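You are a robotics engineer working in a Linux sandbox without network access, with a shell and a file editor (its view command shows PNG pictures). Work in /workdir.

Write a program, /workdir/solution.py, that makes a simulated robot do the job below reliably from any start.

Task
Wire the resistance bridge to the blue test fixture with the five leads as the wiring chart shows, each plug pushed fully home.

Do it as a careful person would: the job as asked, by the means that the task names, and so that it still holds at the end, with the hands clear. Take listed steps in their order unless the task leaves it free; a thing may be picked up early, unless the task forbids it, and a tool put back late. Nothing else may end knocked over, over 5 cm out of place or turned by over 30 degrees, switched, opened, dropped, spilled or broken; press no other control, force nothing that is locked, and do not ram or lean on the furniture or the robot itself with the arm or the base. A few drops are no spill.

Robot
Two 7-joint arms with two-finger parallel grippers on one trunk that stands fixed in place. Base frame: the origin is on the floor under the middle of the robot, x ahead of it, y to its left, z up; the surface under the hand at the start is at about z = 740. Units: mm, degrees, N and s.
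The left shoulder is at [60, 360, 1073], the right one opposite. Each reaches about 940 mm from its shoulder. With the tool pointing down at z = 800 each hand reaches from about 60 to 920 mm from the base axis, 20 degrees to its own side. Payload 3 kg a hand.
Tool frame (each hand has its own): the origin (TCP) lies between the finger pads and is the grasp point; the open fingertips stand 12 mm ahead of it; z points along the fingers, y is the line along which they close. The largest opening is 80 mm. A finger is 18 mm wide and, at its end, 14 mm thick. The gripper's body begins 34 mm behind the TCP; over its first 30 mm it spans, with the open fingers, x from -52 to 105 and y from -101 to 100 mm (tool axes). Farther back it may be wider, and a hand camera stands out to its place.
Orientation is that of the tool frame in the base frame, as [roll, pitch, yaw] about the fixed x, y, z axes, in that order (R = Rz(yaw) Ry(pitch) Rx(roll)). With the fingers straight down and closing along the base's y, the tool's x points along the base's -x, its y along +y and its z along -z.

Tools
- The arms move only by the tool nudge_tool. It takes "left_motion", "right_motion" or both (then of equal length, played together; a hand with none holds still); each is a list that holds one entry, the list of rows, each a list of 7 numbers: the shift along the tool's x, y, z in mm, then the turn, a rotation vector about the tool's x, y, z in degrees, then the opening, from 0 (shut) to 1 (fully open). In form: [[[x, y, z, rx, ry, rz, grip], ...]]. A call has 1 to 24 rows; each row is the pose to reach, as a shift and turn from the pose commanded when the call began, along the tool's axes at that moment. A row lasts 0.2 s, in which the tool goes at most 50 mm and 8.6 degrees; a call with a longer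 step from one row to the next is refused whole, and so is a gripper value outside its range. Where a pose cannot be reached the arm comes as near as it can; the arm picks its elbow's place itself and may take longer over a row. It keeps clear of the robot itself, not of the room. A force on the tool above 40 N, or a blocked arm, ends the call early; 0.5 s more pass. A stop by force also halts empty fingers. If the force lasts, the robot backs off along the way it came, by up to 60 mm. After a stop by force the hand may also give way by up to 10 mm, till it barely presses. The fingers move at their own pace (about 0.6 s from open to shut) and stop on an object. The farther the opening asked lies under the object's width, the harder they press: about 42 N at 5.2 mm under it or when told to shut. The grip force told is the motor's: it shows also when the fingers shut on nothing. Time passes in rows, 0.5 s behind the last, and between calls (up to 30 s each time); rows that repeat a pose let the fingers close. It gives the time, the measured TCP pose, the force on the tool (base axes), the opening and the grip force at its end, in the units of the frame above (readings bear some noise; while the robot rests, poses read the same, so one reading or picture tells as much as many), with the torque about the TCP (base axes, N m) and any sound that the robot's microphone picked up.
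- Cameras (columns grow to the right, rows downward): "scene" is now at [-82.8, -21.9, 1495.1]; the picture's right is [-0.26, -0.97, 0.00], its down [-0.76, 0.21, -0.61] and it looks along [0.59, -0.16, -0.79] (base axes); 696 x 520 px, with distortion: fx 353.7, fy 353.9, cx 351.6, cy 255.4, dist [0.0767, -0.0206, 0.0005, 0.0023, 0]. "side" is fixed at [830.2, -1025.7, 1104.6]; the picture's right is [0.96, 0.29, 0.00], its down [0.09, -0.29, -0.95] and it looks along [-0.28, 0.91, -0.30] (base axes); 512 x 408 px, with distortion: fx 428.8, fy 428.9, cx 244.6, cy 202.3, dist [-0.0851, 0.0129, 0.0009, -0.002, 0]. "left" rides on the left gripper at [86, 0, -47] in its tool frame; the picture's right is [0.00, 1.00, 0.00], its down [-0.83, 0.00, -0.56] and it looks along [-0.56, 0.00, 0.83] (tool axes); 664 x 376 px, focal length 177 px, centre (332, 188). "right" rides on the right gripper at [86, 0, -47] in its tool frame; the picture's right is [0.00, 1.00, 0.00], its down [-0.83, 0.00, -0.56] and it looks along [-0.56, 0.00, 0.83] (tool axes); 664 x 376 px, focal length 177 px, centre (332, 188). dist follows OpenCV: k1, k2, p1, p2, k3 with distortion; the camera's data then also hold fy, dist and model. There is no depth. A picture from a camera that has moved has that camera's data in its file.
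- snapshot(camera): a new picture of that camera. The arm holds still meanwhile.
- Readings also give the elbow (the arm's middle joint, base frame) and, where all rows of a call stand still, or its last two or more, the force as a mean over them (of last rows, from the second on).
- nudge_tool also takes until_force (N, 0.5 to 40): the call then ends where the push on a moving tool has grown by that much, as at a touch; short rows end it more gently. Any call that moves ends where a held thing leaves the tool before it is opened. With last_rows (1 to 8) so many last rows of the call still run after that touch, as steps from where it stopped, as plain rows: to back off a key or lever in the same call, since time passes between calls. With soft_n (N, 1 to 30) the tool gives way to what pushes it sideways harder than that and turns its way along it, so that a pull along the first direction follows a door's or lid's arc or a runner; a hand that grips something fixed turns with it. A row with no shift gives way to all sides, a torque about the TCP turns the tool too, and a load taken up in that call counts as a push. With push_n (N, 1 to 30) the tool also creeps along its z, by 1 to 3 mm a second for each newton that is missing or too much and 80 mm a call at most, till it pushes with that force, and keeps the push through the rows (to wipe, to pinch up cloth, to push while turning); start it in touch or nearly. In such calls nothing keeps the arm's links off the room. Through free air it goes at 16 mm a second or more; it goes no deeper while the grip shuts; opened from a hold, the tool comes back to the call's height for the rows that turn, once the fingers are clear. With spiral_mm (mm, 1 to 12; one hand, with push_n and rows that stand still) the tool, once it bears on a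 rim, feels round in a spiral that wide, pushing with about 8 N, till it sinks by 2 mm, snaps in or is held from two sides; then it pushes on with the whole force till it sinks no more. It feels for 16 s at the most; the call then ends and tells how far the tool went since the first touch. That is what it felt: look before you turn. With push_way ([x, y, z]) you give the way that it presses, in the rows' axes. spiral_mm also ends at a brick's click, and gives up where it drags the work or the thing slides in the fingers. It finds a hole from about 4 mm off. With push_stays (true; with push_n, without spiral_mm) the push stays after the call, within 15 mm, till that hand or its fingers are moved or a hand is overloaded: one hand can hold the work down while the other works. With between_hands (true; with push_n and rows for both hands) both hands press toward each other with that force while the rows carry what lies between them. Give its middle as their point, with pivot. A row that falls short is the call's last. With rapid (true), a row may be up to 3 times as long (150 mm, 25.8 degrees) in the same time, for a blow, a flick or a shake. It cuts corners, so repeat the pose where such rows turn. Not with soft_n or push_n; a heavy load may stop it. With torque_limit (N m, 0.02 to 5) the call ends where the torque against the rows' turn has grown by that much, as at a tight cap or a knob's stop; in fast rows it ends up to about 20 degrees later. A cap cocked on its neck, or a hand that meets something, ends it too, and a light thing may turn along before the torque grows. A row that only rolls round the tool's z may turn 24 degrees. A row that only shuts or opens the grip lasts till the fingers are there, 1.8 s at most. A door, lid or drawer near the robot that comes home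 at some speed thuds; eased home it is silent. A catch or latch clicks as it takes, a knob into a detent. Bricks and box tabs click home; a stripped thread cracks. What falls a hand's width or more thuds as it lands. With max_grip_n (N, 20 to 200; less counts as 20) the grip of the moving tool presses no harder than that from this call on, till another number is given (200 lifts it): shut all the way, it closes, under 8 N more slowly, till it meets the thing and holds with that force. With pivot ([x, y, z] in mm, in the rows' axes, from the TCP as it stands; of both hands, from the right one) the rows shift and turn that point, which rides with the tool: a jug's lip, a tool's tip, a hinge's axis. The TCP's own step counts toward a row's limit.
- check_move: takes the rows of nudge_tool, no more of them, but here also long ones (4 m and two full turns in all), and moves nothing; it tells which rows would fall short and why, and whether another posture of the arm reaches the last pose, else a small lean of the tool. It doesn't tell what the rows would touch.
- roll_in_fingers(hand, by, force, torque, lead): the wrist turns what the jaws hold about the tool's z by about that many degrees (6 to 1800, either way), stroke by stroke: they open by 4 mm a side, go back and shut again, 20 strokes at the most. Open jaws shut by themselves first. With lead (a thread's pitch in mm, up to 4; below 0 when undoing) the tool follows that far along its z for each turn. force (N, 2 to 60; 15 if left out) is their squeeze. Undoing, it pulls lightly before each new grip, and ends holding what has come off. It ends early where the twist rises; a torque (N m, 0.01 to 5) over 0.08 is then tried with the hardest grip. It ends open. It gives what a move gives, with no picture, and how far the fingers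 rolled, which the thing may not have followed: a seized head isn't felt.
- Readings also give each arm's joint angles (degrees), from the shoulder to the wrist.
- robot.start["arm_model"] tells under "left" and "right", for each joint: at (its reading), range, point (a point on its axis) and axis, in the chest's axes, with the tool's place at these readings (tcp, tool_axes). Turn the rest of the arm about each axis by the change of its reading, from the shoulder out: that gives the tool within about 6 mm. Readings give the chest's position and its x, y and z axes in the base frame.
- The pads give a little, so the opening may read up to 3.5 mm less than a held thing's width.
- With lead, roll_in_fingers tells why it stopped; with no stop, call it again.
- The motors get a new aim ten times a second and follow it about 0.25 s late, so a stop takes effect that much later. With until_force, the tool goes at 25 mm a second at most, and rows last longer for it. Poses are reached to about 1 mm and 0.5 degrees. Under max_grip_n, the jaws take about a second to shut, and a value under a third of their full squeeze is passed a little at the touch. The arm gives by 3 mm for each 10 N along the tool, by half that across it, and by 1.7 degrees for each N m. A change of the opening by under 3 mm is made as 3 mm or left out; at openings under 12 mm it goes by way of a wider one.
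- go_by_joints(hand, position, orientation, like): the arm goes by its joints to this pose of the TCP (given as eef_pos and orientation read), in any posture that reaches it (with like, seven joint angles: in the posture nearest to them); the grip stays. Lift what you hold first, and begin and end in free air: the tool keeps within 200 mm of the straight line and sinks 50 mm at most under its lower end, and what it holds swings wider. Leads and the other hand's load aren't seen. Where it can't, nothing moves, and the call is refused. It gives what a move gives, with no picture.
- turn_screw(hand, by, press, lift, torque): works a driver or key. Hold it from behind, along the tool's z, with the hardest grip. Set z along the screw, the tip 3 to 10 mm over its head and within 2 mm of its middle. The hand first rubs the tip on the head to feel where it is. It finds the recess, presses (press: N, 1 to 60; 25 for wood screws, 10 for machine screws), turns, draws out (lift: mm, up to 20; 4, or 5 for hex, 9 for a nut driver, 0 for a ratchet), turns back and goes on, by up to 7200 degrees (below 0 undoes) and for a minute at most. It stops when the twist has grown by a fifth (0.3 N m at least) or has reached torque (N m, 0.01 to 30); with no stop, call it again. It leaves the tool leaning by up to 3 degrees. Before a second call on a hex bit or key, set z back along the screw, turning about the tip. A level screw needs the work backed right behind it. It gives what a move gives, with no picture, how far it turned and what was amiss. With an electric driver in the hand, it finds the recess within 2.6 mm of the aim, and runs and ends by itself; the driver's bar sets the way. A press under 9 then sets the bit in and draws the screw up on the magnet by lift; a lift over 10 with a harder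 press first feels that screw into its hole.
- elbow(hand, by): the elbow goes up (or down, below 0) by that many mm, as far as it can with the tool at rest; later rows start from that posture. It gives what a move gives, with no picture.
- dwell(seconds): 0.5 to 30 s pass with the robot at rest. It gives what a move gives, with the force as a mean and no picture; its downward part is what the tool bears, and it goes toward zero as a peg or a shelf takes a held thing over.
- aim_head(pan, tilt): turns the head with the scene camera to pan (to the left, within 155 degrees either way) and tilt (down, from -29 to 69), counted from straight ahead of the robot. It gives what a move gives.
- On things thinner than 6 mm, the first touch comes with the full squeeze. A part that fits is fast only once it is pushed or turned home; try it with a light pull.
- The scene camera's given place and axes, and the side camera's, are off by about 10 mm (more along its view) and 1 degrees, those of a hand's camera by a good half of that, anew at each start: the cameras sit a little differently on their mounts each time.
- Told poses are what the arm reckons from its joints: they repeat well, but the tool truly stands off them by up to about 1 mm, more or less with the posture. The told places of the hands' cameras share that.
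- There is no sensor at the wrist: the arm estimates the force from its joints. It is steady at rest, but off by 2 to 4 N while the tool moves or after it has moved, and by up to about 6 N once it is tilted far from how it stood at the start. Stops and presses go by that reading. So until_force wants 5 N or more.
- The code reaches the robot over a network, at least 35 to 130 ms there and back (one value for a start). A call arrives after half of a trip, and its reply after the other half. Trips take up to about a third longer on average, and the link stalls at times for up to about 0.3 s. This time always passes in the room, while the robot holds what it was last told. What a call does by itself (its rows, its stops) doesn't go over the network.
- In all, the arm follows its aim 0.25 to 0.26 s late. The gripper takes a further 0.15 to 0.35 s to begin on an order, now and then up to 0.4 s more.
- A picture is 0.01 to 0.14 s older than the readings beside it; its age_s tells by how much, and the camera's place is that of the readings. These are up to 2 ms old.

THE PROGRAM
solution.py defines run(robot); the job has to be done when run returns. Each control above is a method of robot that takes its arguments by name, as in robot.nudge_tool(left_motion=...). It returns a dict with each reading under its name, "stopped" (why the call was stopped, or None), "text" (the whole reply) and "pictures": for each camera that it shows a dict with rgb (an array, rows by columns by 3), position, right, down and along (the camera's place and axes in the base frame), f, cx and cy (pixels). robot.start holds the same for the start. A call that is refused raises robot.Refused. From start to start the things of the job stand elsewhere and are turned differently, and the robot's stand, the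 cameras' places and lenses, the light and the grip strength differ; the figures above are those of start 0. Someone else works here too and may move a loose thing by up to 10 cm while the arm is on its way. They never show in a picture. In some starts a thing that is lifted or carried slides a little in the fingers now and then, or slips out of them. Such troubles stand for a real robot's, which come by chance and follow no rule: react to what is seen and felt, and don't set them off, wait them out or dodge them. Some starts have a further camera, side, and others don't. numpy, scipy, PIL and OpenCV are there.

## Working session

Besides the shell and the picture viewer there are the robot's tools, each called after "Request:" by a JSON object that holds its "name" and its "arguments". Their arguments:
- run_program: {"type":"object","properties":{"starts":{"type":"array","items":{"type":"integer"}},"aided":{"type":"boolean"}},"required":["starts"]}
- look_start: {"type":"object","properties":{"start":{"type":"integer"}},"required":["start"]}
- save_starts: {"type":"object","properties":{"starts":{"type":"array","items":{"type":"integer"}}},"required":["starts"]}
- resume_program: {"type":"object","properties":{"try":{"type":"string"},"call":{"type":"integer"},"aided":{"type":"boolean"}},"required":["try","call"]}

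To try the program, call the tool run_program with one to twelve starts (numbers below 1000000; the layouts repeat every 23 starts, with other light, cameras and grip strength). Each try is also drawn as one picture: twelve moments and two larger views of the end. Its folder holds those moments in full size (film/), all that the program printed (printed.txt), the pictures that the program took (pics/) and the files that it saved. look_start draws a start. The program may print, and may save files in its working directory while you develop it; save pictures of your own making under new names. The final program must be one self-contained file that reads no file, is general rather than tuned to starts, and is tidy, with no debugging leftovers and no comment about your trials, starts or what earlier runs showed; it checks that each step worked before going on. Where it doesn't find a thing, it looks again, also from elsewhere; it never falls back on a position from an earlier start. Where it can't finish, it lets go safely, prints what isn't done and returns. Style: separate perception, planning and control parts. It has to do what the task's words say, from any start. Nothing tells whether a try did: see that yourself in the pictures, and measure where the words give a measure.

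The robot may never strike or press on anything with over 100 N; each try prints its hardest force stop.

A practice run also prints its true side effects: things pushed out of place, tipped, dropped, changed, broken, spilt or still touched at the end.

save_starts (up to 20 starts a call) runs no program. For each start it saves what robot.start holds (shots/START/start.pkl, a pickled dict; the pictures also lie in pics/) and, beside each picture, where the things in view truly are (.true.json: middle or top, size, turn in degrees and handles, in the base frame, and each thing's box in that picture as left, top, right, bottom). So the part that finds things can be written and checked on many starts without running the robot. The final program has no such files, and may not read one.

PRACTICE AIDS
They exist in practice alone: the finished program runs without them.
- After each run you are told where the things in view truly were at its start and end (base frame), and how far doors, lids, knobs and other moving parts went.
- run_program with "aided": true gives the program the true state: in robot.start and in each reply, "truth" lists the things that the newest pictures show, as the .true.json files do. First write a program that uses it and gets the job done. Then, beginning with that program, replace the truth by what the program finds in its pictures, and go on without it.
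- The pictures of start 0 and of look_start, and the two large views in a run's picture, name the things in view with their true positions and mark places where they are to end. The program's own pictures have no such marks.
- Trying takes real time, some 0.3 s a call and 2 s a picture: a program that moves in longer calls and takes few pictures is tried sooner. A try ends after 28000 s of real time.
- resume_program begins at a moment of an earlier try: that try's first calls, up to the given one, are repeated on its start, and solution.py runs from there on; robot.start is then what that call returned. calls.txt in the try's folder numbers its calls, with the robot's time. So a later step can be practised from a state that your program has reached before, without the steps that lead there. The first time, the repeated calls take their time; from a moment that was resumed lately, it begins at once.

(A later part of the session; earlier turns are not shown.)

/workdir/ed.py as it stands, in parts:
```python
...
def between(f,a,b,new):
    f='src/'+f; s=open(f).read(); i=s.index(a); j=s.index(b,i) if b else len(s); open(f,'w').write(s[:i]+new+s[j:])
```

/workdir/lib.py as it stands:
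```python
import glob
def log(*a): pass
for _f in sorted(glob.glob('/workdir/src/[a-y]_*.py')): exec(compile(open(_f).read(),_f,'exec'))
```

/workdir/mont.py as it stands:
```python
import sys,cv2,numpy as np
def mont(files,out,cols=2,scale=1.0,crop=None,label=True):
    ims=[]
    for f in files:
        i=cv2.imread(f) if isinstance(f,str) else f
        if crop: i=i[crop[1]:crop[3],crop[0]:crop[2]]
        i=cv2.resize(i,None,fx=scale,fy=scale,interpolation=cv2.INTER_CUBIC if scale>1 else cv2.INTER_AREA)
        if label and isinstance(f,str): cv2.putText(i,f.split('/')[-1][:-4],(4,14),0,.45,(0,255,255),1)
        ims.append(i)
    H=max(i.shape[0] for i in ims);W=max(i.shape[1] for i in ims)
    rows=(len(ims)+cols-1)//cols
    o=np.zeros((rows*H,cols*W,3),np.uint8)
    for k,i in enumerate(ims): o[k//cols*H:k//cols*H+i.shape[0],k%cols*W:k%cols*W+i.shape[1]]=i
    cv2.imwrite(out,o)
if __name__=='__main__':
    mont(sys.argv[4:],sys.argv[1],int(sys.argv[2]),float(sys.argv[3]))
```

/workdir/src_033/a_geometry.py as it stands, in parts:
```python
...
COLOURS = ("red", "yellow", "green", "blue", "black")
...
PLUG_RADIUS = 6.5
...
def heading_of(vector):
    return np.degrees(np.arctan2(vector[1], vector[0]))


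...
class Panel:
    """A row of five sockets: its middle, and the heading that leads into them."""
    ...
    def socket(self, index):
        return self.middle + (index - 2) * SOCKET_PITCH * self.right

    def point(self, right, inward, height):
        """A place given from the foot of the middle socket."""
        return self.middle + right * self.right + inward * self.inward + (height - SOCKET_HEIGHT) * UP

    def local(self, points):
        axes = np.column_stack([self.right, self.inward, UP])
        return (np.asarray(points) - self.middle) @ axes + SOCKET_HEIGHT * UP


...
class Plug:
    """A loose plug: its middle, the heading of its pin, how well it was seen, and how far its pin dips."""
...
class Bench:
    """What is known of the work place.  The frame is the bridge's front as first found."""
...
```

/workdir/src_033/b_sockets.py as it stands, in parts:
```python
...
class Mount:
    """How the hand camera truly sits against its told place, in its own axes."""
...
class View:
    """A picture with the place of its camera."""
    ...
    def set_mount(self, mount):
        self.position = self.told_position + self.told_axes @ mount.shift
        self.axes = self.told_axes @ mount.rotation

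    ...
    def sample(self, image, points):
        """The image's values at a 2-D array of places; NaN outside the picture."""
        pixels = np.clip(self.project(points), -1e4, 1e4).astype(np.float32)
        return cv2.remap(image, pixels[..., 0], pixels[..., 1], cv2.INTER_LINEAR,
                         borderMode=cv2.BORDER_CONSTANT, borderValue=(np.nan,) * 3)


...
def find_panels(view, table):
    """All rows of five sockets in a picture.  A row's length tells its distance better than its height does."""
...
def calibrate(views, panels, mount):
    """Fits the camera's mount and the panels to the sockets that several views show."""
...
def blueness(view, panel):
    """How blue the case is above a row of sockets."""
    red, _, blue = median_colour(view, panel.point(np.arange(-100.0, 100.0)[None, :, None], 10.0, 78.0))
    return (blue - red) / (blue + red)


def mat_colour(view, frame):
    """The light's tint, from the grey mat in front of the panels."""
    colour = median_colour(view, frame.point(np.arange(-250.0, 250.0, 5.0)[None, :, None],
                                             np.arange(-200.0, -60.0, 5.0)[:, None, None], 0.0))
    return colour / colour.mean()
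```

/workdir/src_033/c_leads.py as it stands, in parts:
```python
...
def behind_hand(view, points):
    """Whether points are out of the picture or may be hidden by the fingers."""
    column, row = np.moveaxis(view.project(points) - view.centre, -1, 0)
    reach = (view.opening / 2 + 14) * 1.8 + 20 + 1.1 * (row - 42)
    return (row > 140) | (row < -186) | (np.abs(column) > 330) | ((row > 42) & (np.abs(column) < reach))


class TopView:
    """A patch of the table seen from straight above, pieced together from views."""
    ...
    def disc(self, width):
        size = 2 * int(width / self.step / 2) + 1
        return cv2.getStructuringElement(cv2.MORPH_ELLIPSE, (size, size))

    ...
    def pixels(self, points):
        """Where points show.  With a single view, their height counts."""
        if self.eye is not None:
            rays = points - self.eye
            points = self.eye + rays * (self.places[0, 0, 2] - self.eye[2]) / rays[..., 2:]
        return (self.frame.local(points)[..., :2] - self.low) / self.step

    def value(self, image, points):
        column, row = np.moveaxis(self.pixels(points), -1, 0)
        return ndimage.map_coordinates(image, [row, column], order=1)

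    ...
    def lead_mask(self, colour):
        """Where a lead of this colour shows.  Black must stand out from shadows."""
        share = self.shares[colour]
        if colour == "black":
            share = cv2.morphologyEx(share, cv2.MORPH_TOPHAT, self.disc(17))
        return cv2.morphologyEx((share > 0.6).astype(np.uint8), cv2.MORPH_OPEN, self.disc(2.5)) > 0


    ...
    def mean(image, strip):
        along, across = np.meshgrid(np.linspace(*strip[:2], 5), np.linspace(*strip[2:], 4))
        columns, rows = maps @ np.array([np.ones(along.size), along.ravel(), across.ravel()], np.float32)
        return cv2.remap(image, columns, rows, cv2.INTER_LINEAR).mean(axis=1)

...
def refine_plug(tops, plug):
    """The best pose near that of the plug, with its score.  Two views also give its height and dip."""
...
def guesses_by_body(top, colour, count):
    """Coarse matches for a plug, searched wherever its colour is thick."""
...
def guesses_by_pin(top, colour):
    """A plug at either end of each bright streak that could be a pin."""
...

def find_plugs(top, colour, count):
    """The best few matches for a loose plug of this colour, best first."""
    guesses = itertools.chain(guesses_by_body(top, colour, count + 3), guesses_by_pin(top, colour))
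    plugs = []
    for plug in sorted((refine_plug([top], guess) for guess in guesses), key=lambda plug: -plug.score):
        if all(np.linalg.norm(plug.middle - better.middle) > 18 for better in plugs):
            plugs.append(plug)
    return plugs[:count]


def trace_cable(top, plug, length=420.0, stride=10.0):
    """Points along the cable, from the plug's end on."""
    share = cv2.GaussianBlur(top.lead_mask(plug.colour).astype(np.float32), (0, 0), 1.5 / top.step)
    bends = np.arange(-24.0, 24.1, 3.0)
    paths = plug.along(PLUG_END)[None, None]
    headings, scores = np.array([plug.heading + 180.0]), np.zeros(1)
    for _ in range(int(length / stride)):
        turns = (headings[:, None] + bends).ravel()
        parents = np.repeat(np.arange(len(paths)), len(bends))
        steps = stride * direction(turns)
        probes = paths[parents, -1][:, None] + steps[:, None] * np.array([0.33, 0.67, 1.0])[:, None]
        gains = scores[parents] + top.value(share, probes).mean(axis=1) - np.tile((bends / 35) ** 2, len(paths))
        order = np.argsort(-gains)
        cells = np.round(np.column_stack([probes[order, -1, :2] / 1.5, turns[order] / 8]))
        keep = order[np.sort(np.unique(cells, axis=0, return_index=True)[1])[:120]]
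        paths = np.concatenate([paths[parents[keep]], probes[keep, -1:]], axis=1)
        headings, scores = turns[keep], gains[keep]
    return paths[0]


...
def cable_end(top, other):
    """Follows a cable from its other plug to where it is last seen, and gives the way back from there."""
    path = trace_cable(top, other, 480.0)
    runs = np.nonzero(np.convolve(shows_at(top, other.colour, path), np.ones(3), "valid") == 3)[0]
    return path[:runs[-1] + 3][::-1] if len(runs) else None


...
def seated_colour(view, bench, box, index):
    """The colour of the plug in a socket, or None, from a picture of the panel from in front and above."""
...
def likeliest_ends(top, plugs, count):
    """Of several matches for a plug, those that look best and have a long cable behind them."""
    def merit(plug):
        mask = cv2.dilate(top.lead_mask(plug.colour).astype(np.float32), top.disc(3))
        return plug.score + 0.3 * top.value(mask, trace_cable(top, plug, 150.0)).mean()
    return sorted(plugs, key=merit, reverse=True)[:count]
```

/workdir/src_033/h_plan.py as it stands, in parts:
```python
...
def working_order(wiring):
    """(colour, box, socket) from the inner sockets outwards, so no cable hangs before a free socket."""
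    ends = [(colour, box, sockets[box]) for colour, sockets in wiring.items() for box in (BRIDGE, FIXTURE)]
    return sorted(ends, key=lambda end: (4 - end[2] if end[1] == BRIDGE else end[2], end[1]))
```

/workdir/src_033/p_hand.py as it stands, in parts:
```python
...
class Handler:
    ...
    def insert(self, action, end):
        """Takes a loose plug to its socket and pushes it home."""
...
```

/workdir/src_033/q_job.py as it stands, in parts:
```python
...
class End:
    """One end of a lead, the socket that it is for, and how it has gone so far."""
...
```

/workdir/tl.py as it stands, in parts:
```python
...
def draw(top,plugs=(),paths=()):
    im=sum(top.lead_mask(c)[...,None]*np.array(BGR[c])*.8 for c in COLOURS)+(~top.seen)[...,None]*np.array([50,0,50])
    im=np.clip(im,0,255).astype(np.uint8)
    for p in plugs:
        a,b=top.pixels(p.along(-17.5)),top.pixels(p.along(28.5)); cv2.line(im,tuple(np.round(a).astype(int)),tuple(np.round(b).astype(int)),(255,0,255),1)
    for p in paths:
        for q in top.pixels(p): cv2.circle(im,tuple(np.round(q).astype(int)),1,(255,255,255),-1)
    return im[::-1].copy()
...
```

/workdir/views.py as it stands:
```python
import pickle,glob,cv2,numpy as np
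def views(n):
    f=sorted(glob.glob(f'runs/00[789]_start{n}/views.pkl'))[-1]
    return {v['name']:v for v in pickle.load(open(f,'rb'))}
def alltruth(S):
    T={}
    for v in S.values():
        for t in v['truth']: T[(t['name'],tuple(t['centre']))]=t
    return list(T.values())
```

View /workdir/v/a.png

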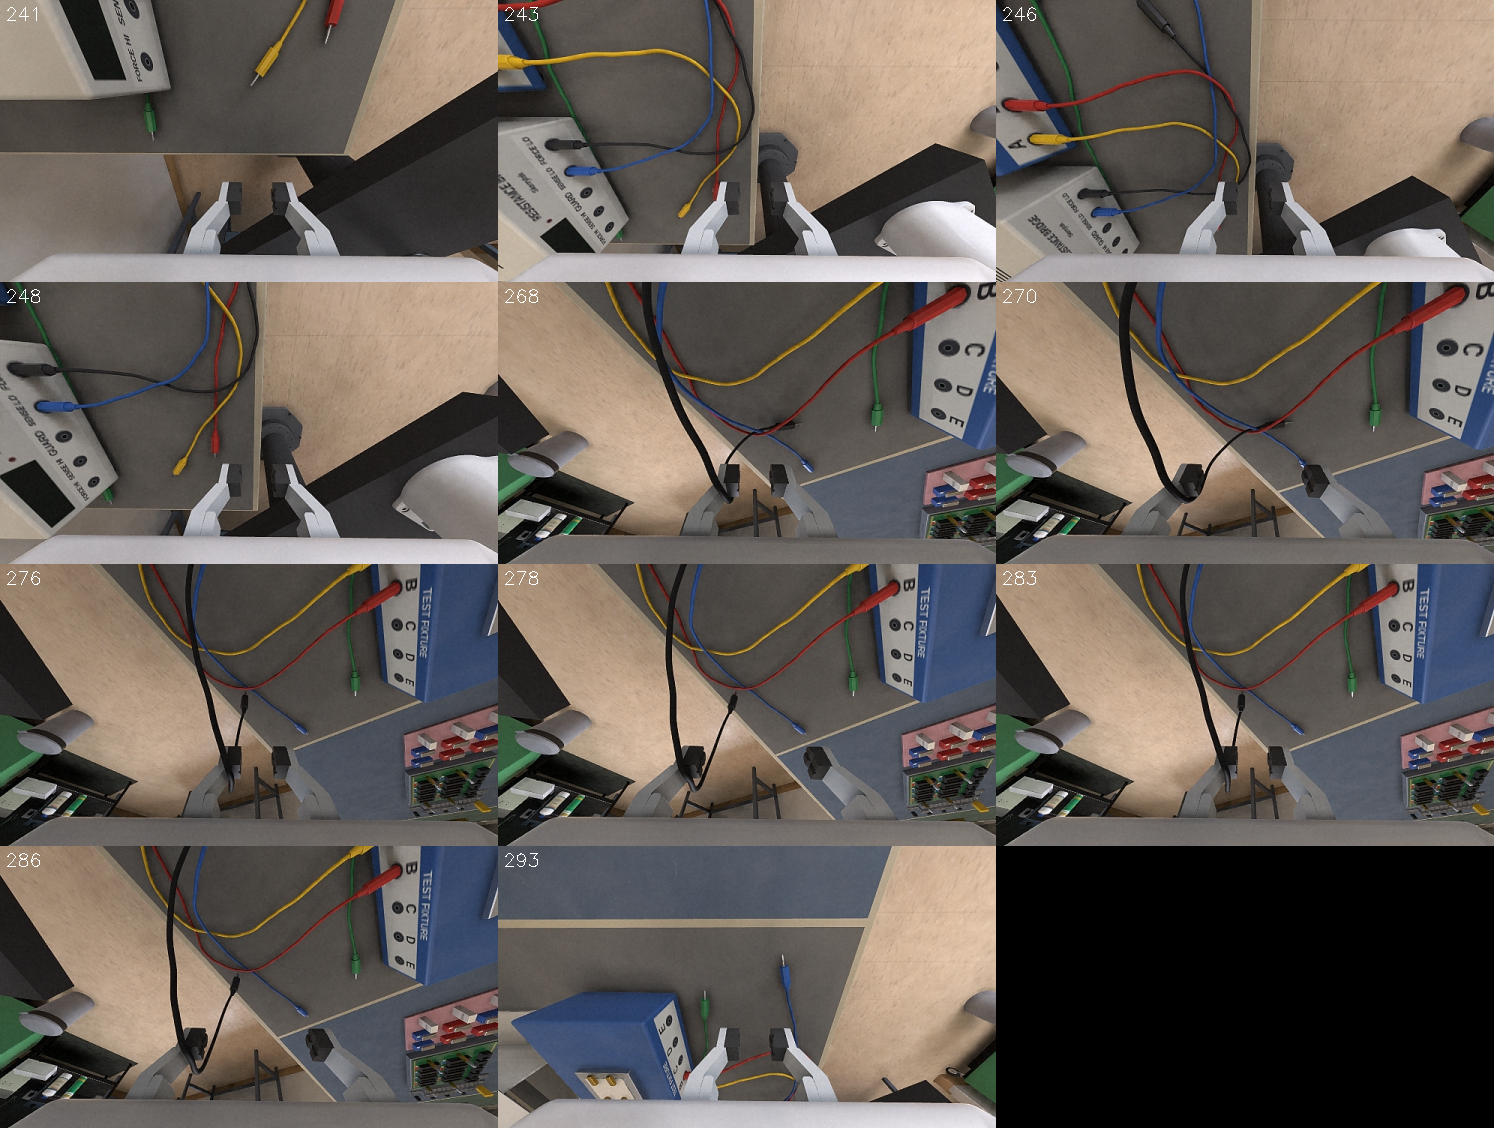

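```bash
cd /workdir && cat > /tmp/t.py <<'E'
import sys; sys.path.insert(0,'/workdir')
from tl import *
import json
run='runs/033_start201'
t,s,P,w,k,names,starts=pickle.load(open('t52_201b.pkl','rb')); m=Mount(t,s); P=[Panel(*p) for p in P]
def load(n):
    j=json.load(open(f'{run}/pics/{n}_right.json')); j['rgb']=cv2.imread(f'{run}/pics/{n}_right.png')[...,::-1]; return View(j,m,24.)
ends=[End(*e) for e in working_order(dict(red=(0,1),yellow=(1,0),green=(2,4),blue=(3,2),black=(4,3)))]
ims=[]
for n in (1,2,3,4):
    b=Bench(P[0],list(P),w,{(e.box,e.index):e.colour for e in ends[:n]})
    i=starts[n]; V=[load(x) for x in names[i:i+4]]
    top=TopView(V,b,(-230,-290),(560,90),1.25)
    ps=find_plugs(top,'black',5)
    mask = cv2.dilate(top.lead_mask('black').astype(np.float32), top.disc(3))
    print(n,[(b.frame.local(p.middle)[:2].round().tolist(),round(p.heading),round(p.score,2),round(float(top.value(mask, trace_cable(top, p, 150.0)).mean()),2)) for p in ps])
    c=cable_end(top,Plug('black',P[0].point(84,-25,PLUG_RADIUS),P[0].heading)); print(len(c),b.frame.local(c[0]))
    if n>2:
        ims.append(np.hstack([draw(top,ps[:2],[c]),cv2.cvtColor((np.clip(top.shares['black']/2,0,1)*255).astype(np.uint8)[::-1],cv2.COLOR_GRAY2BGR)]))
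cv2.imwrite('v/a.png',np.vstack(ims))
E
python /tmp/t.py
```

```text
1 [([51.0, -233.0], 117, 0.63, 1.0), ([106.0, -242.0], -42, 0.6, 0.94), ([238.0, -182.0], -15, 0.6, 1.0), ([199.0, -204.0], 173, 0.59, 0.87), ([-220.0, -207.0], -141, 0.57, 0.67)]
49 [ 303.7 -142.8    6.5]
2 [([193.0, -211.0], 169, 0.71, 0.75), ([52.0, -235.0], 121, 0.69, 1.0), ([244.0, -180.0], -17, 0.64, 1.0), ([-218.0, -200.0], -138, 0.6, 0.19), ([93.0, -243.0], -49, 0.6, 1.0)]
49 [ 300.7 -144.1    6.5]
3 [([295.0, -152.0], -21, 0.82, 0.94), ([131.0, -227.0], -17, 0.67, 1.0), ([51.0, -234.0], -94, 0.63, 0.95), ([87.0, -244.0], 149, 0.58, 1.0), ([212.0, -206.0], -29, 0.58, 0.97)]
49 [ 302.3 -142.2    6.5]
4 [([132.0, -258.0], -58, 0.73, 0.96), ([114.0, -254.0], 135, 0.69, 0.94), ([-218.0, -201.0], -139, 0.66, 0.19), ([310.0, -149.0], -7, 0.64, 0.99), ([85.0, -246.0], -91, 0.62, 0.94)]
49 [ 314.1 -139.     6.5]
```

View /workdir/v/a.png

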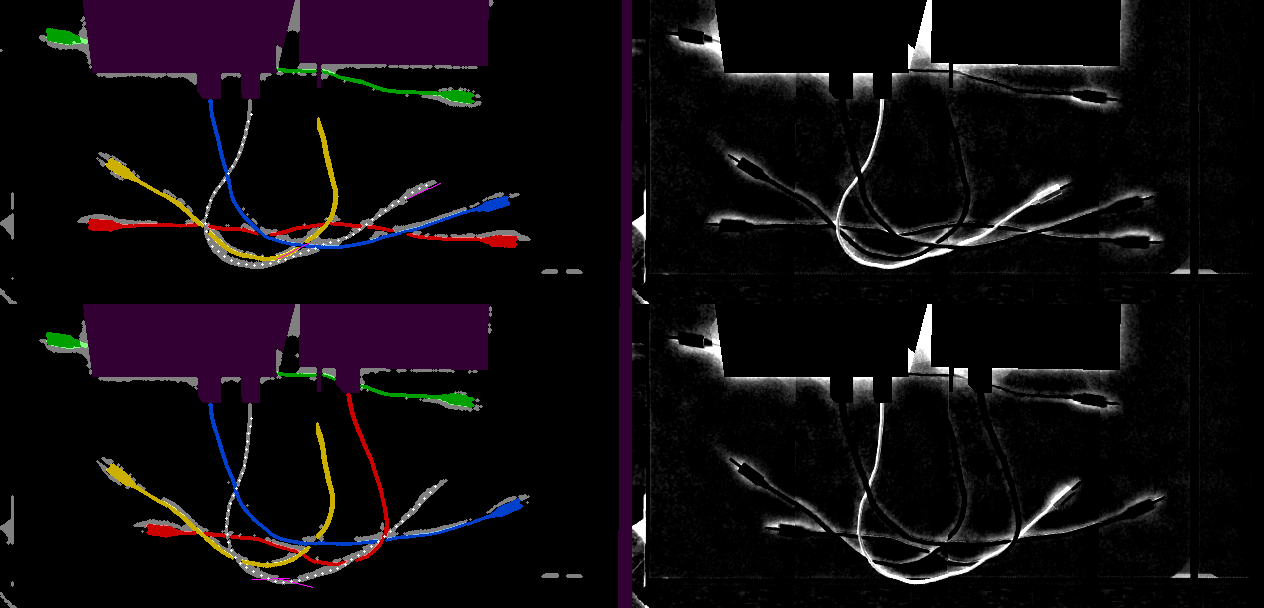

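```bash
cd /workdir && cat > t63.py <<'E'
from tl import *
import json,multiprocessing as mp
cv2.setNumThreads(1)
def one(run):
    def load(n):
        j=json.load(open(f'{run}/pics/{n}_right.json')); j['rgb']=cv2.imread(f'{run}/pics/{n}_right.png')[...,::-1]; return j
    names=sorted((f.split('/')[-1][:-10] for f in glob.glob(run+'/pics/*_right.png')),key=int)[1:]
    V=[View(load(n),Mount(),24.) for n in names]
    for k,v in enumerate(V):
        P=find_panels(v,740.)
        if len(P)==2 and k>0: P=sorted(P,key=lambda p:blueness(v,p)); break
    m=Mount()
    for _ in range(3): m,P,_m=calibrate(V[k:k+6],P,m)
    for v in V: v.set_mount(m)
    b=Bench(P[0],list(P),mat_colour(V[k+2],P[0]))
    L=[b.frame.local(v.position) for v in V]
    starts=[i for i in range(len(V)-3) if abs(L[i][0]-L[i+3][0])>440 and all(abs(L[i+j][2]-185)<25 and abs(L[i+j][0]-L[i+min(j+1,3)][0])<230 for j in range(4))]
    out=[]
    for n,i in enumerate(starts):
        near=lambda box,k: min(V[i:i+4],key=lambda v:np.linalg.norm(v.position-P[box].socket(k)))
        b.plugged={}
        for box in (0,1):
            for k in range(5):
                c=seated_colour(near(box,k),b,box,k)
                if c==[COLOURS,('yellow','red','blue','black','green')][box][k] and (c!='black' or n>0): b.plugged[box,k]=c
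        b.plugged.pop((1,3),None)
        top=TopView(V[i:i+4],b,(-230,-290),(560,90),1.25)
        rgb=np.zeros(top.places.shape,np.float32); nr=np.full(top.seen.shape,np.inf)
        for v in V[i:i+4]:
            d=np.where(behind_hand(v,top.places),np.inf,np.linalg.norm(top.places-v.position,axis=-1))
            rgb=np.where((d<nr)[...,None],np.nan_to_num(v.sample(v.rgb,top.places)),rgb); nr=np.minimum(nr,d)
        ps=find_plugs(top,'black',5)
        out.append((n,names[i],dict(b.plugged),{c:top.shares[c].astype(np.float16) for c in ('black','pin')},top.seen,cv2.imencode('.jpg',rgb[...,::-1].astype(np.uint8))[1],[(p.middle,p.heading,p.score) for p in ps]))
    pickle.dump(([(p.middle,p.heading) for p in P],out),open('cache/%s.pkl'%run.split('/')[-1],'wb'))
if __name__=='__main__':
    runs=[r for r in sorted(glob.glob('runs/027_*')+glob.glob('runs/030_*')+glob.glob('runs/033_*')) if '030_start219' not in r]
    with mp.Pool(2) as pool: pool.map(one,runs,1)
E
mkdir -p cache; df -h . | tail -1; time timeout 570 python t63.py; ls cache | wc -l
```

```text
/dev/vda        252G  9.8G   72G  13% /
35/workdir/src/b_sockets.py:159: RuntimeWarning: All-NaN slice encountered
  return np.nanmedian(view.sample(view.rgb, places).reshape(-1, 3), axis=0)
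/workdir/src/b_sockets.py:159: RuntimeWarning: All-NaN slice encountered
  return np.nanmedian(view.sample(view.rgb, places).reshape(-1, 3), axis=0)

real	9m16.852s
user	17m13.926s
sys	0m35.670s
```

```bash
cd /workdir && cat > t64.py <<'E'
from tl import *
def tops(f):
    P,out=pickle.load(open(f,'rb')); P=[Panel(*p) for p in P]
    for n,name,plugged,sh,seen,jpg,ps in out:
        top=TopView([],Bench(P[0],P),(-230,-290),(560,90),1.25)
        top.shares.update({c:v.astype(np.float32) for c,v in sh.items()}); top.seen=seen
        yield n,name,plugged,top,cv2.imdecode(jpg,1),[Plug('black',*p) for p in ps],P
if __name__=='__main__':
    ims=[]; N=0; D=[]
    for f in sorted(glob.glob('cache/*.pkl')):
        for n,name,plugged,top,im,ps,P in tops(f):
            if (0,4) not in plugged: continue
            c=cable_end(top,Plug('black',P[0].point(84,-25,PLUG_RADIUS),P[0].heading))
            if c is None: continue
            lc=P[1].local(c)
            if (np.hypot(lc[:,0]-42,lc[:,1]+50)<22).any() and not (ps and ps[0].score>.78): continue
            best=likeliest_ends(top,[p for p in ps if p.score>.52],1); N+=1
            d=np.linalg.norm((best[0].middle-c[0])[:2]) if best else 999
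            if d<45: D.append((d,len(c),best[0].score)); continue
            print(f[6:-4],name,len(c),P[0].local(c[0])[:2].round(),[(P[0].local(p.middle)[:2].round().tolist(),round(p.score,2)) for p in best+ps[:1]])
            for q in top.pixels(c): cv2.circle(im,tuple(np.round(q).astype(int)),1,(255,255,255),-1)
            for p in best: cv2.circle(im,tuple(np.round(top.pixels(p.middle)).astype(int)),12,(255,0,255),1)
            im=cv2.resize(im[::-1][40:,30:560],None,fx=.6,fy=.6,interpolation=cv2.INTER_AREA); cv2.putText(im,f[6:9]+' '+f[-7:-4]+' '+name,(2,12),0,.4,(0,255,255),1); ims.append(im)
    print(N,len(D),np.percentile(D,[1,10,50,90,99],axis=0))
    while len(ims)%5: ims.append(0*ims[0])
    cv2.imwrite('v/a.png',np.vstack([np.hstack(ims[i:i+5]) for i in range(0,min(len(ims),50),5)]))
E
python t64.py > /tmp/o.txt; wc -l /tmp/o.txt; tail -5 /tmp/o.txt; head -45 /tmp/o.txt | cut -c1-110
```

```text
91 /tmp/o.txt
426 340 [[ 5.4 46.4  0.7]
 [ 7.6 49.   0.7]
 [11.2 49.   0.9]
 [20.1 49.   0.9]
 [33.  49.   1. ]]
027_start200 097 49 [ 330. -119.] [([120.0, -248.0], 0.65), ([-219.0, -199.0], 0.69)]
027_start200 130 49 [ 330. -120.] [([122.0, -249.0], 0.57), ([-220.0, -190.0], 0.57)]
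027_start200 181 49 [ 331. -119.] [([116.0, -246.0], 0.64), ([116.0, -246.0], 0.64)]
027_start200 520 49 [ 337. -184.] [([122.0, -269.0], 0.82), ([122.0, -269.0], 0.82)]
027_start201 090 49 [ 302. -144.] [([52.0, -235.0], 0.67), ([52.0, -235.0], 0.67)]
027_start201 145 49 [ 301. -144.] [([52.0, -235.0], 0.7), ([52.0, -235.0], 0.7)]
027_start201 241 49 [ 315. -140.] [([131.0, -258.0], 0.75), ([131.0, -258.0], 0.75)]
027_start201 288 49 [ 314. -140.] [([119.0, -253.0], 0.67), ([119.0, -253.0], 0.67)]
027_start201 333 49 [ 315. -139.] [([129.0, -253.0], 0.73), ([129.0, -253.0], 0.73)]
027_start202 118 49 [ 319. -132.] [([66.0, -232.0], 0.65), ([66.0, -232.0], 0.65)]
027_start203 252 49 [ 326. -127.] [([128.0, -248.0], 0.86), ([128.0, -248.0], 0.86)]
027_start203 284 49 [ 326. -127.] [([129.0, -248.0], 0.86), ([129.0, -248.0], 0.86)]
027_start203 314 49 [ 326. -126.] [([130.0, -249.0], 0.84), ([130.0, -249.0], 0.84)]
027_start203 372 49 [ 326. -127.] [([129.0, -249.0], 0.84), ([129.0, -249.0], 0.84)]
027_start203 406 49 [ 325. -128.] [([131.0, -250.0], 0.87), ([131.0, -250.0], 0.87)]
027_start203 455 49 [ 325. -126.] [([120.0, -246.0], 0.65), ([120.0, -246.0], 0.65)]
027_start203 502 49 [ 325. -127.] [([188.0, -250.0], 0.71), ([188.0, -250.0], 0.71)]
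027_start203 532 49 [ 325. -126.] [([186.0, -250.0], 0.72), ([186.0, -250.0], 0.72)]
027_start204 302 49 [ 334. -145.] [([138.0, -257.0], 0.69), ([138.0, -257.0], 0.69)]
027_start204 332 49 [ 333. -145.] [([152.0, -254.0], 0.76), ([152.0, -254.0], 0.76)]
027_start204 385 49 [ 334. -146.] [([154.0, -256.0], 0.78), ([154.0, -256.0], 0.78)]
027_start205 253 47 [ 383. -200.] [([369.0, -155.0], 0.92), ([369.0, -155.0], 0.92)]
027_start206 244 49 [ 333. -131.] [([277.0, -199.0], 0.68), ([277.0, -199.0], 0.68)]
027_start206 304 49 [ 344. -171.] [([174.0, -252.0], 0.71), ([339.0, -177.0], 0.73)]
027_start206 341 49 [ 343. -170.] [([178.0, -252.0], 0.68), ([126.0, -253.0], 0.69)]
027_start206 450 49 [ 345. -182.] [([95.0, -246.0], 0.74), ([95.0, -246.0], 0.74)]
027_start206 481 49 [ 347. -180.] [([195.0, -258.0], 0.73), ([195.0, -258.0], 0.73)]
027_start206 540 49 [ 349. -180.] [([194.0, -258.0], 0.72), ([194.0, -258.0], 0.72)]
027_start209 201 49 [ 314. -215.] [([311.0, -134.0], 0.92), ([311.0, -134.0], 0.92)]
030_start214 341 49 [ 344. -172.] [([134.0, -247.0], 0.74), ([134.0, -247.0], 0.74)]
030_start214 389 49 [ 345. -172.] [([135.0, -247.0], 0.75), ([135.0, -247.0], 0.75)]
030_start215 289 12 [  68. -161.] [([450.0, -90.0], 0.9), ([450.0, -90.0], 0.9)]
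030_start215 434 49 [ 345. -187.] [([450.0, -92.0], 0.91), ([450.0, -92.0], 0.91)]
030_start215 567 38 [ -99. -147.] [([451.0, -105.0], 0.83), ([451.0, -105.0], 0.83)]
030_start215 603 47 [ 350. -187.] [([451.0, -105.0], 0.83), ([451.0, -105.0], 0.83)]
030_start215 624 29 [ -80. -195.] [([447.0, -104.0], 0.92), ([447.0, -104.0], 0.92)]
030_start215 672 29 [ -80. -195.] [([447.0, -104.0], 0.91), ([447.0, -104.0], 0.91)]
030_start215 702 49 [ 367. -134.] [([448.0, -107.0], 0.87), ([448.0, -107.0], 0.87)]
030_start215 800 49 [ 370. -114.] [([-2.0, -217.0], 0.8), ([-2.0, -217.0], 0.8)]
030_start215 953 17 [  85. -213.] [([-36.0, -208.0], 0.76), ([-36.0, -208.0], 0.76)]
030_start215 985 36 [ 264. -139.] [([-44.0, -222.0], 0.79), ([-44.0, -222.0], 0.79)]
030_start216 803 17 [ 101. -205.] [([389.0, -122.0], 0.95), ([389.0, -122.0], 0.95)]
030_start220 221 49 [ 323. -137.] [([70.0, -232.0], 0.63), ([70.0, -232.0], 0.63)]
030_start222 702 49 [318. -85.] [([135.0, -150.0], 0.56), ([-221.0, -194.0], 0.64)]
030_start223 533 48 [ 381. -158.] [([380.0, -208.0], 0.85), ([380.0, -208.0], 0.85)]
```

View /workdir/v/a.png

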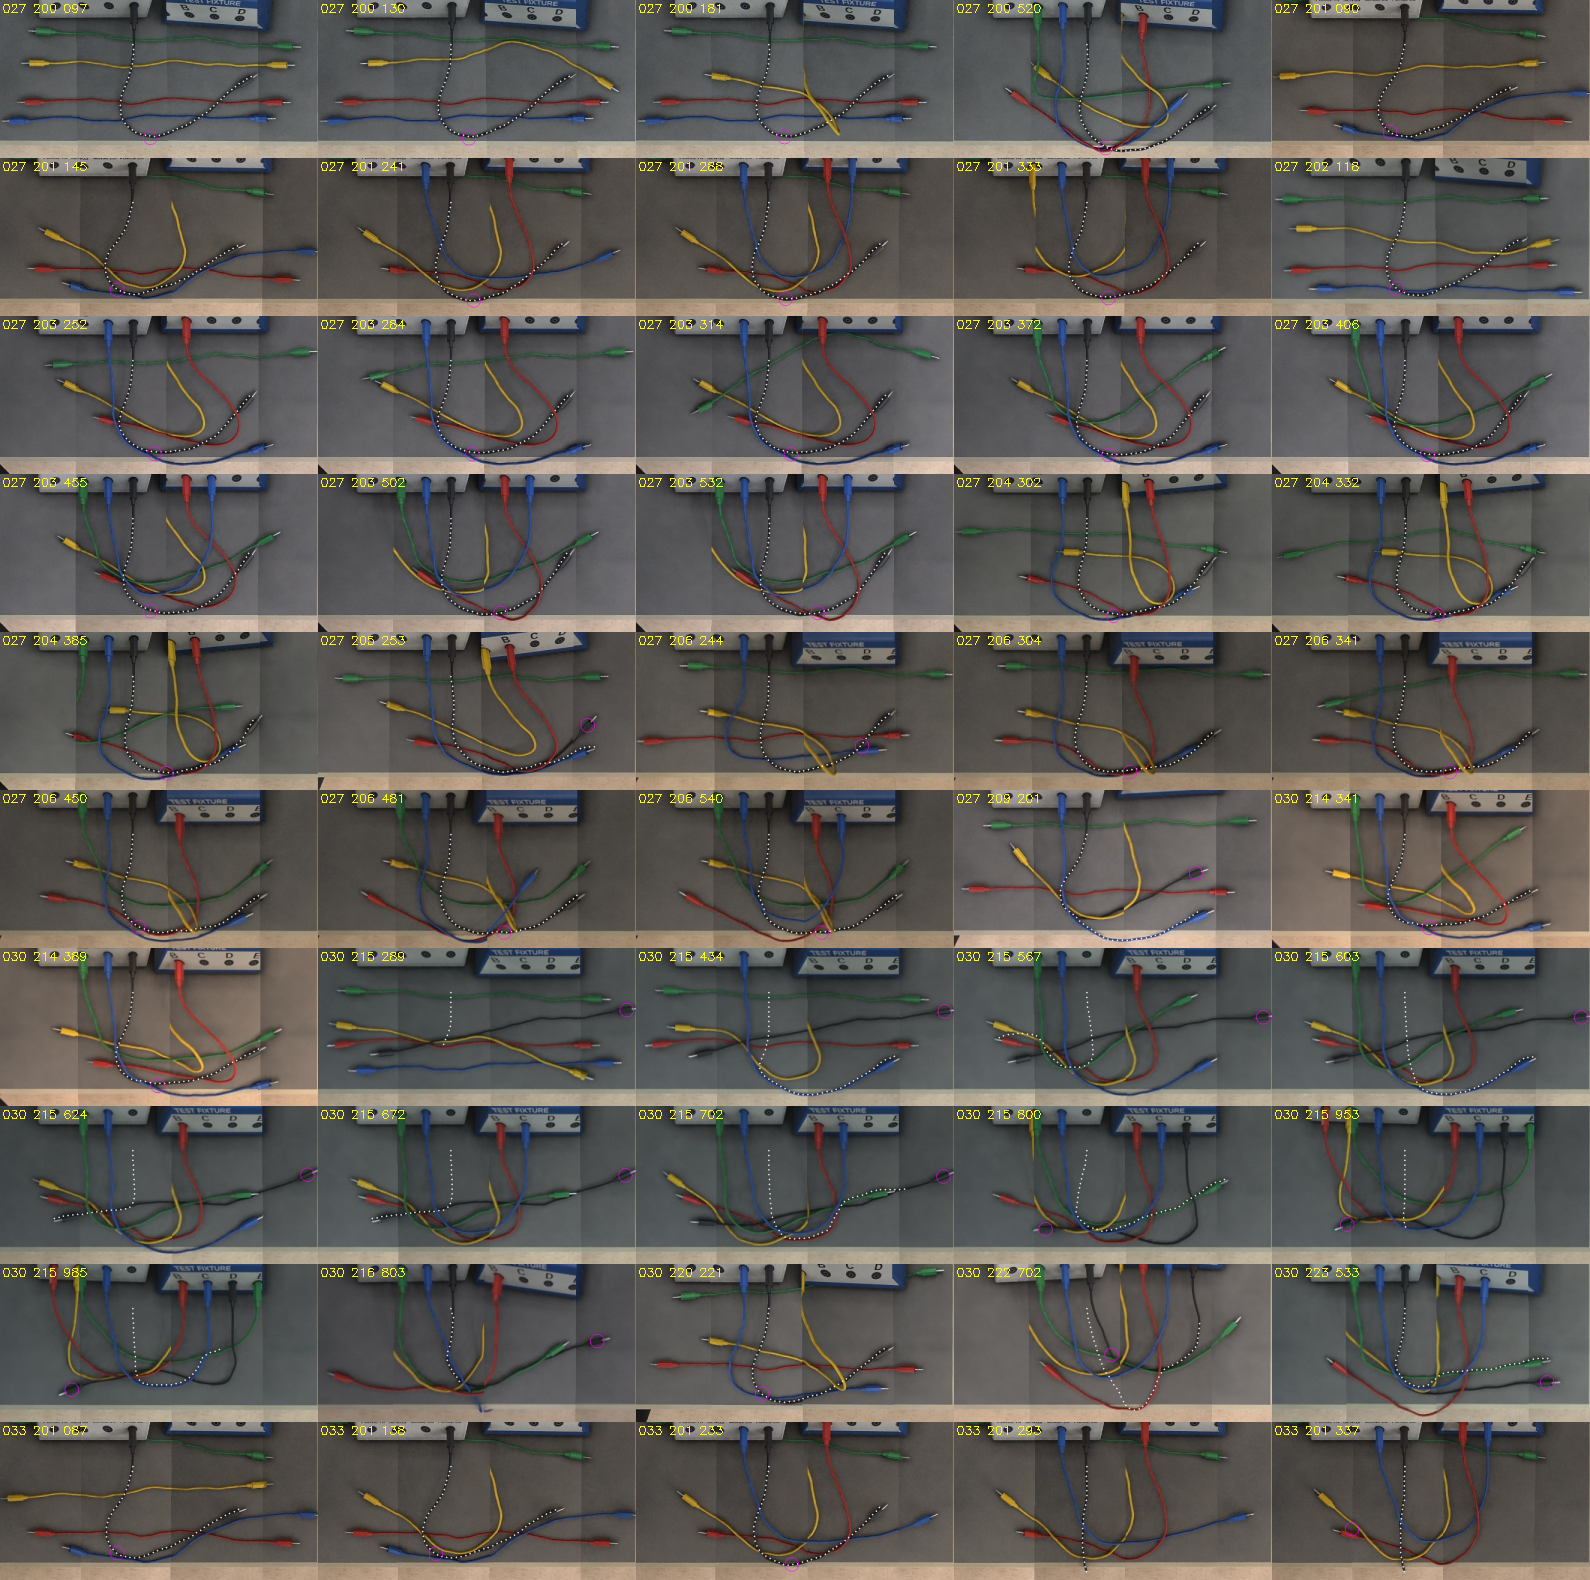

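```bash
cd /workdir && cat > /tmp/p1.py <<'E'
from ed import *
between('c_leads.py','def find_plugs(','def trace_cable','''def guesses_by_cable(colour, cable):
    """A plug at the end of a cable that has been followed from its other plug."""
    if cable is not None and len(cable) > 5:
        for k in range(3):
            yield Plug(colour, cable[k], heading_of(cable[k] - cable[k + 3]))


def weighed(plug, cable):
    """A match, marked down if it lies on the middle of a cable that has been followed to its end."""
    if cable is None or len(cable) < 40:
        return plug
    distances = np.linalg.norm(cable - plug.middle, axis=1)
    return replace(plug, score=plug.score - 0.27 * (distances[:3].min() > 20 and distances[7:].min() < 18))


def find_plugs(top, colour, count, cable=None):
    """The best few matches for a loose plug of this colour, best first."""
    guesses = itertools.chain(guesses_by_body(top, colour, count + 3), guesses_by_pin(top, colour),
                              guesses_by_cable(colour, cable))
    plugs = []
    for plug in sorted((weighed(refine_plug([top], guess), cable) for guess in guesses), key=lambda plug: -plug.score):
        if all(np.linalg.norm(plug.middle - better.middle) > 18 for better in plugs):
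            plugs.append(plug)
    return plugs[:count]


''')
E
PYTHONPATH=. python /tmp/p1.py && cat > t65.py <<'E'
from t64 import *
import multiprocessing as mp
cv2.setNumThreads(1)
def one(f):
    out=[]
    for n,name,plugged,top,im,ps,P in tops(f):
        if (0,4) not in plugged or 'start215' in f: continue
        c=cable_end(top,Plug('black',P[0].point(84,-25,PLUG_RADIUS),P[0].heading))
        if c is None: continue
        lc=P[1].local(c)
        if (np.hypot(lc[:,0]-42,lc[:,1]+50)<22).any() and not (ps and ps[0].score>.78): continue
        old=likeliest_ends(top,[p for p in ps if p.score>.52],1)
        if old and np.linalg.norm((old[0].middle-c[0])[:2])<45 and old[0].score>.8: continue
        qs=find_plugs(top,'black',5,c)
        best=likeliest_ends(top,[p for p in qs if p.score>.52],1)
        at=[round(p.score,2) for p in qs if np.linalg.norm((p.middle-c[0])[:2])<45]
        d=np.linalg.norm((best[0].middle-c[0])[:2]) if best else 999
        out.append((f[6:-4],name,len(c),P[0].local(c[0])[:2].round().tolist(),round(d),at,[(P[0].local(p.middle)[:2].round().tolist(),round(p.score,2)) for p in best]))
    return out
with mp.Pool(2) as pool: R=sum(pool.map(one,sorted(glob.glob('cache/*.pkl')),1),[])
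print(len(R),sum(r[4]<45 for r in R))
for r in R:
    if r[4]>=45: print(*r)
E
time python t65.py
```

```text
175 153
027_start200 520 49 [337.0, -184.0] 232 [np.float64(0.53)] [([122.0, -269.0], np.float64(0.55))]
027_start201 090 49 [302.0, -144.0] 524 [np.float64(0.51)] [([-218.0, -201.0], np.float64(0.6))]
027_start201 145 49 [301.0, -144.0] 523 [np.float64(0.49)] [([-218.0, -201.0], np.float64(0.62))]
027_start205 253 47 [383.0, -200.0] 47 [np.float64(0.4)] [([369.0, -155.0], np.float64(0.92))]
027_start209 201 49 [314.0, -215.0] 81 [] [([311.0, -134.0], np.float64(0.92))]
030_start216 803 17 [101.0, -205.0] 300 [0.57, 0.5] [([389.0, -122.0], 0.95)]
030_start222 702 49 [318.0, -85.0] 195 [] [([135.0, -150.0], np.float64(0.56))]
030_start223 533 48 [381.0, -158.0] 50 [] [([380.0, -208.0], np.float64(0.85))]
033_start201 087 49 [304.0, -143.0] 528 [np.float64(0.5)] [([-220.0, -207.0], np.float64(0.57))]
033_start201 138 49 [301.0, -144.0] 522 [np.float64(0.49)] [([-218.0, -200.0], np.float64(0.6))]
033_start201 293 23 [83.0, -272.0] 310 [] [([-218.0, -200.0], 0.6)]
033_start201 337 23 [83.0, -272.0] 141 [] [([-26.0, -184.0], 0.53)]
033_start201 380 23 [83.0, -272.0] 311 [] [([-219.0, -200.0], 0.7)]
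033_start201 409 23 [82.0, -270.0] 309 [0.45] [([-219.0, -200.0], 0.58)]
033_start219 187 49 [384.0, -129.0] 999 [np.float64(0.48)] []
033_start224 087 49 [302.0, -143.0] 524 [np.float64(0.48)] [([-220.0, -193.0], np.float64(0.66))]
033_start224 157 49 [300.0, -144.0] 523 [np.float64(0.49)] [([-220.0, -199.0], np.float64(0.59))]
033_start226 704 49 [362.0, -52.0] 94 [] [([337.0, -143.0], np.float64(0.8))]
033_start228 484 49 [392.0, -205.0] 56 [np.float64(0.4)] [([362.0, -157.0], np.float64(0.75))]
033_start230 696 48 [326.0, -97.0] 45 [np.float64(0.54)] [([335.0, -141.0], np.float64(0.79))]
033_start231 249 49 [338.0, -228.0] 101 [np.float64(0.44)] [([320.0, -128.0], np.float64(0.91))]
033_start232 532 49 [307.0, 22.0] 193 [np.float64(0.46)] [([241.0, -159.0], np.float64(0.61))]
real	2m18.311s
user	4m26.504s
sys	0m0.662s
```

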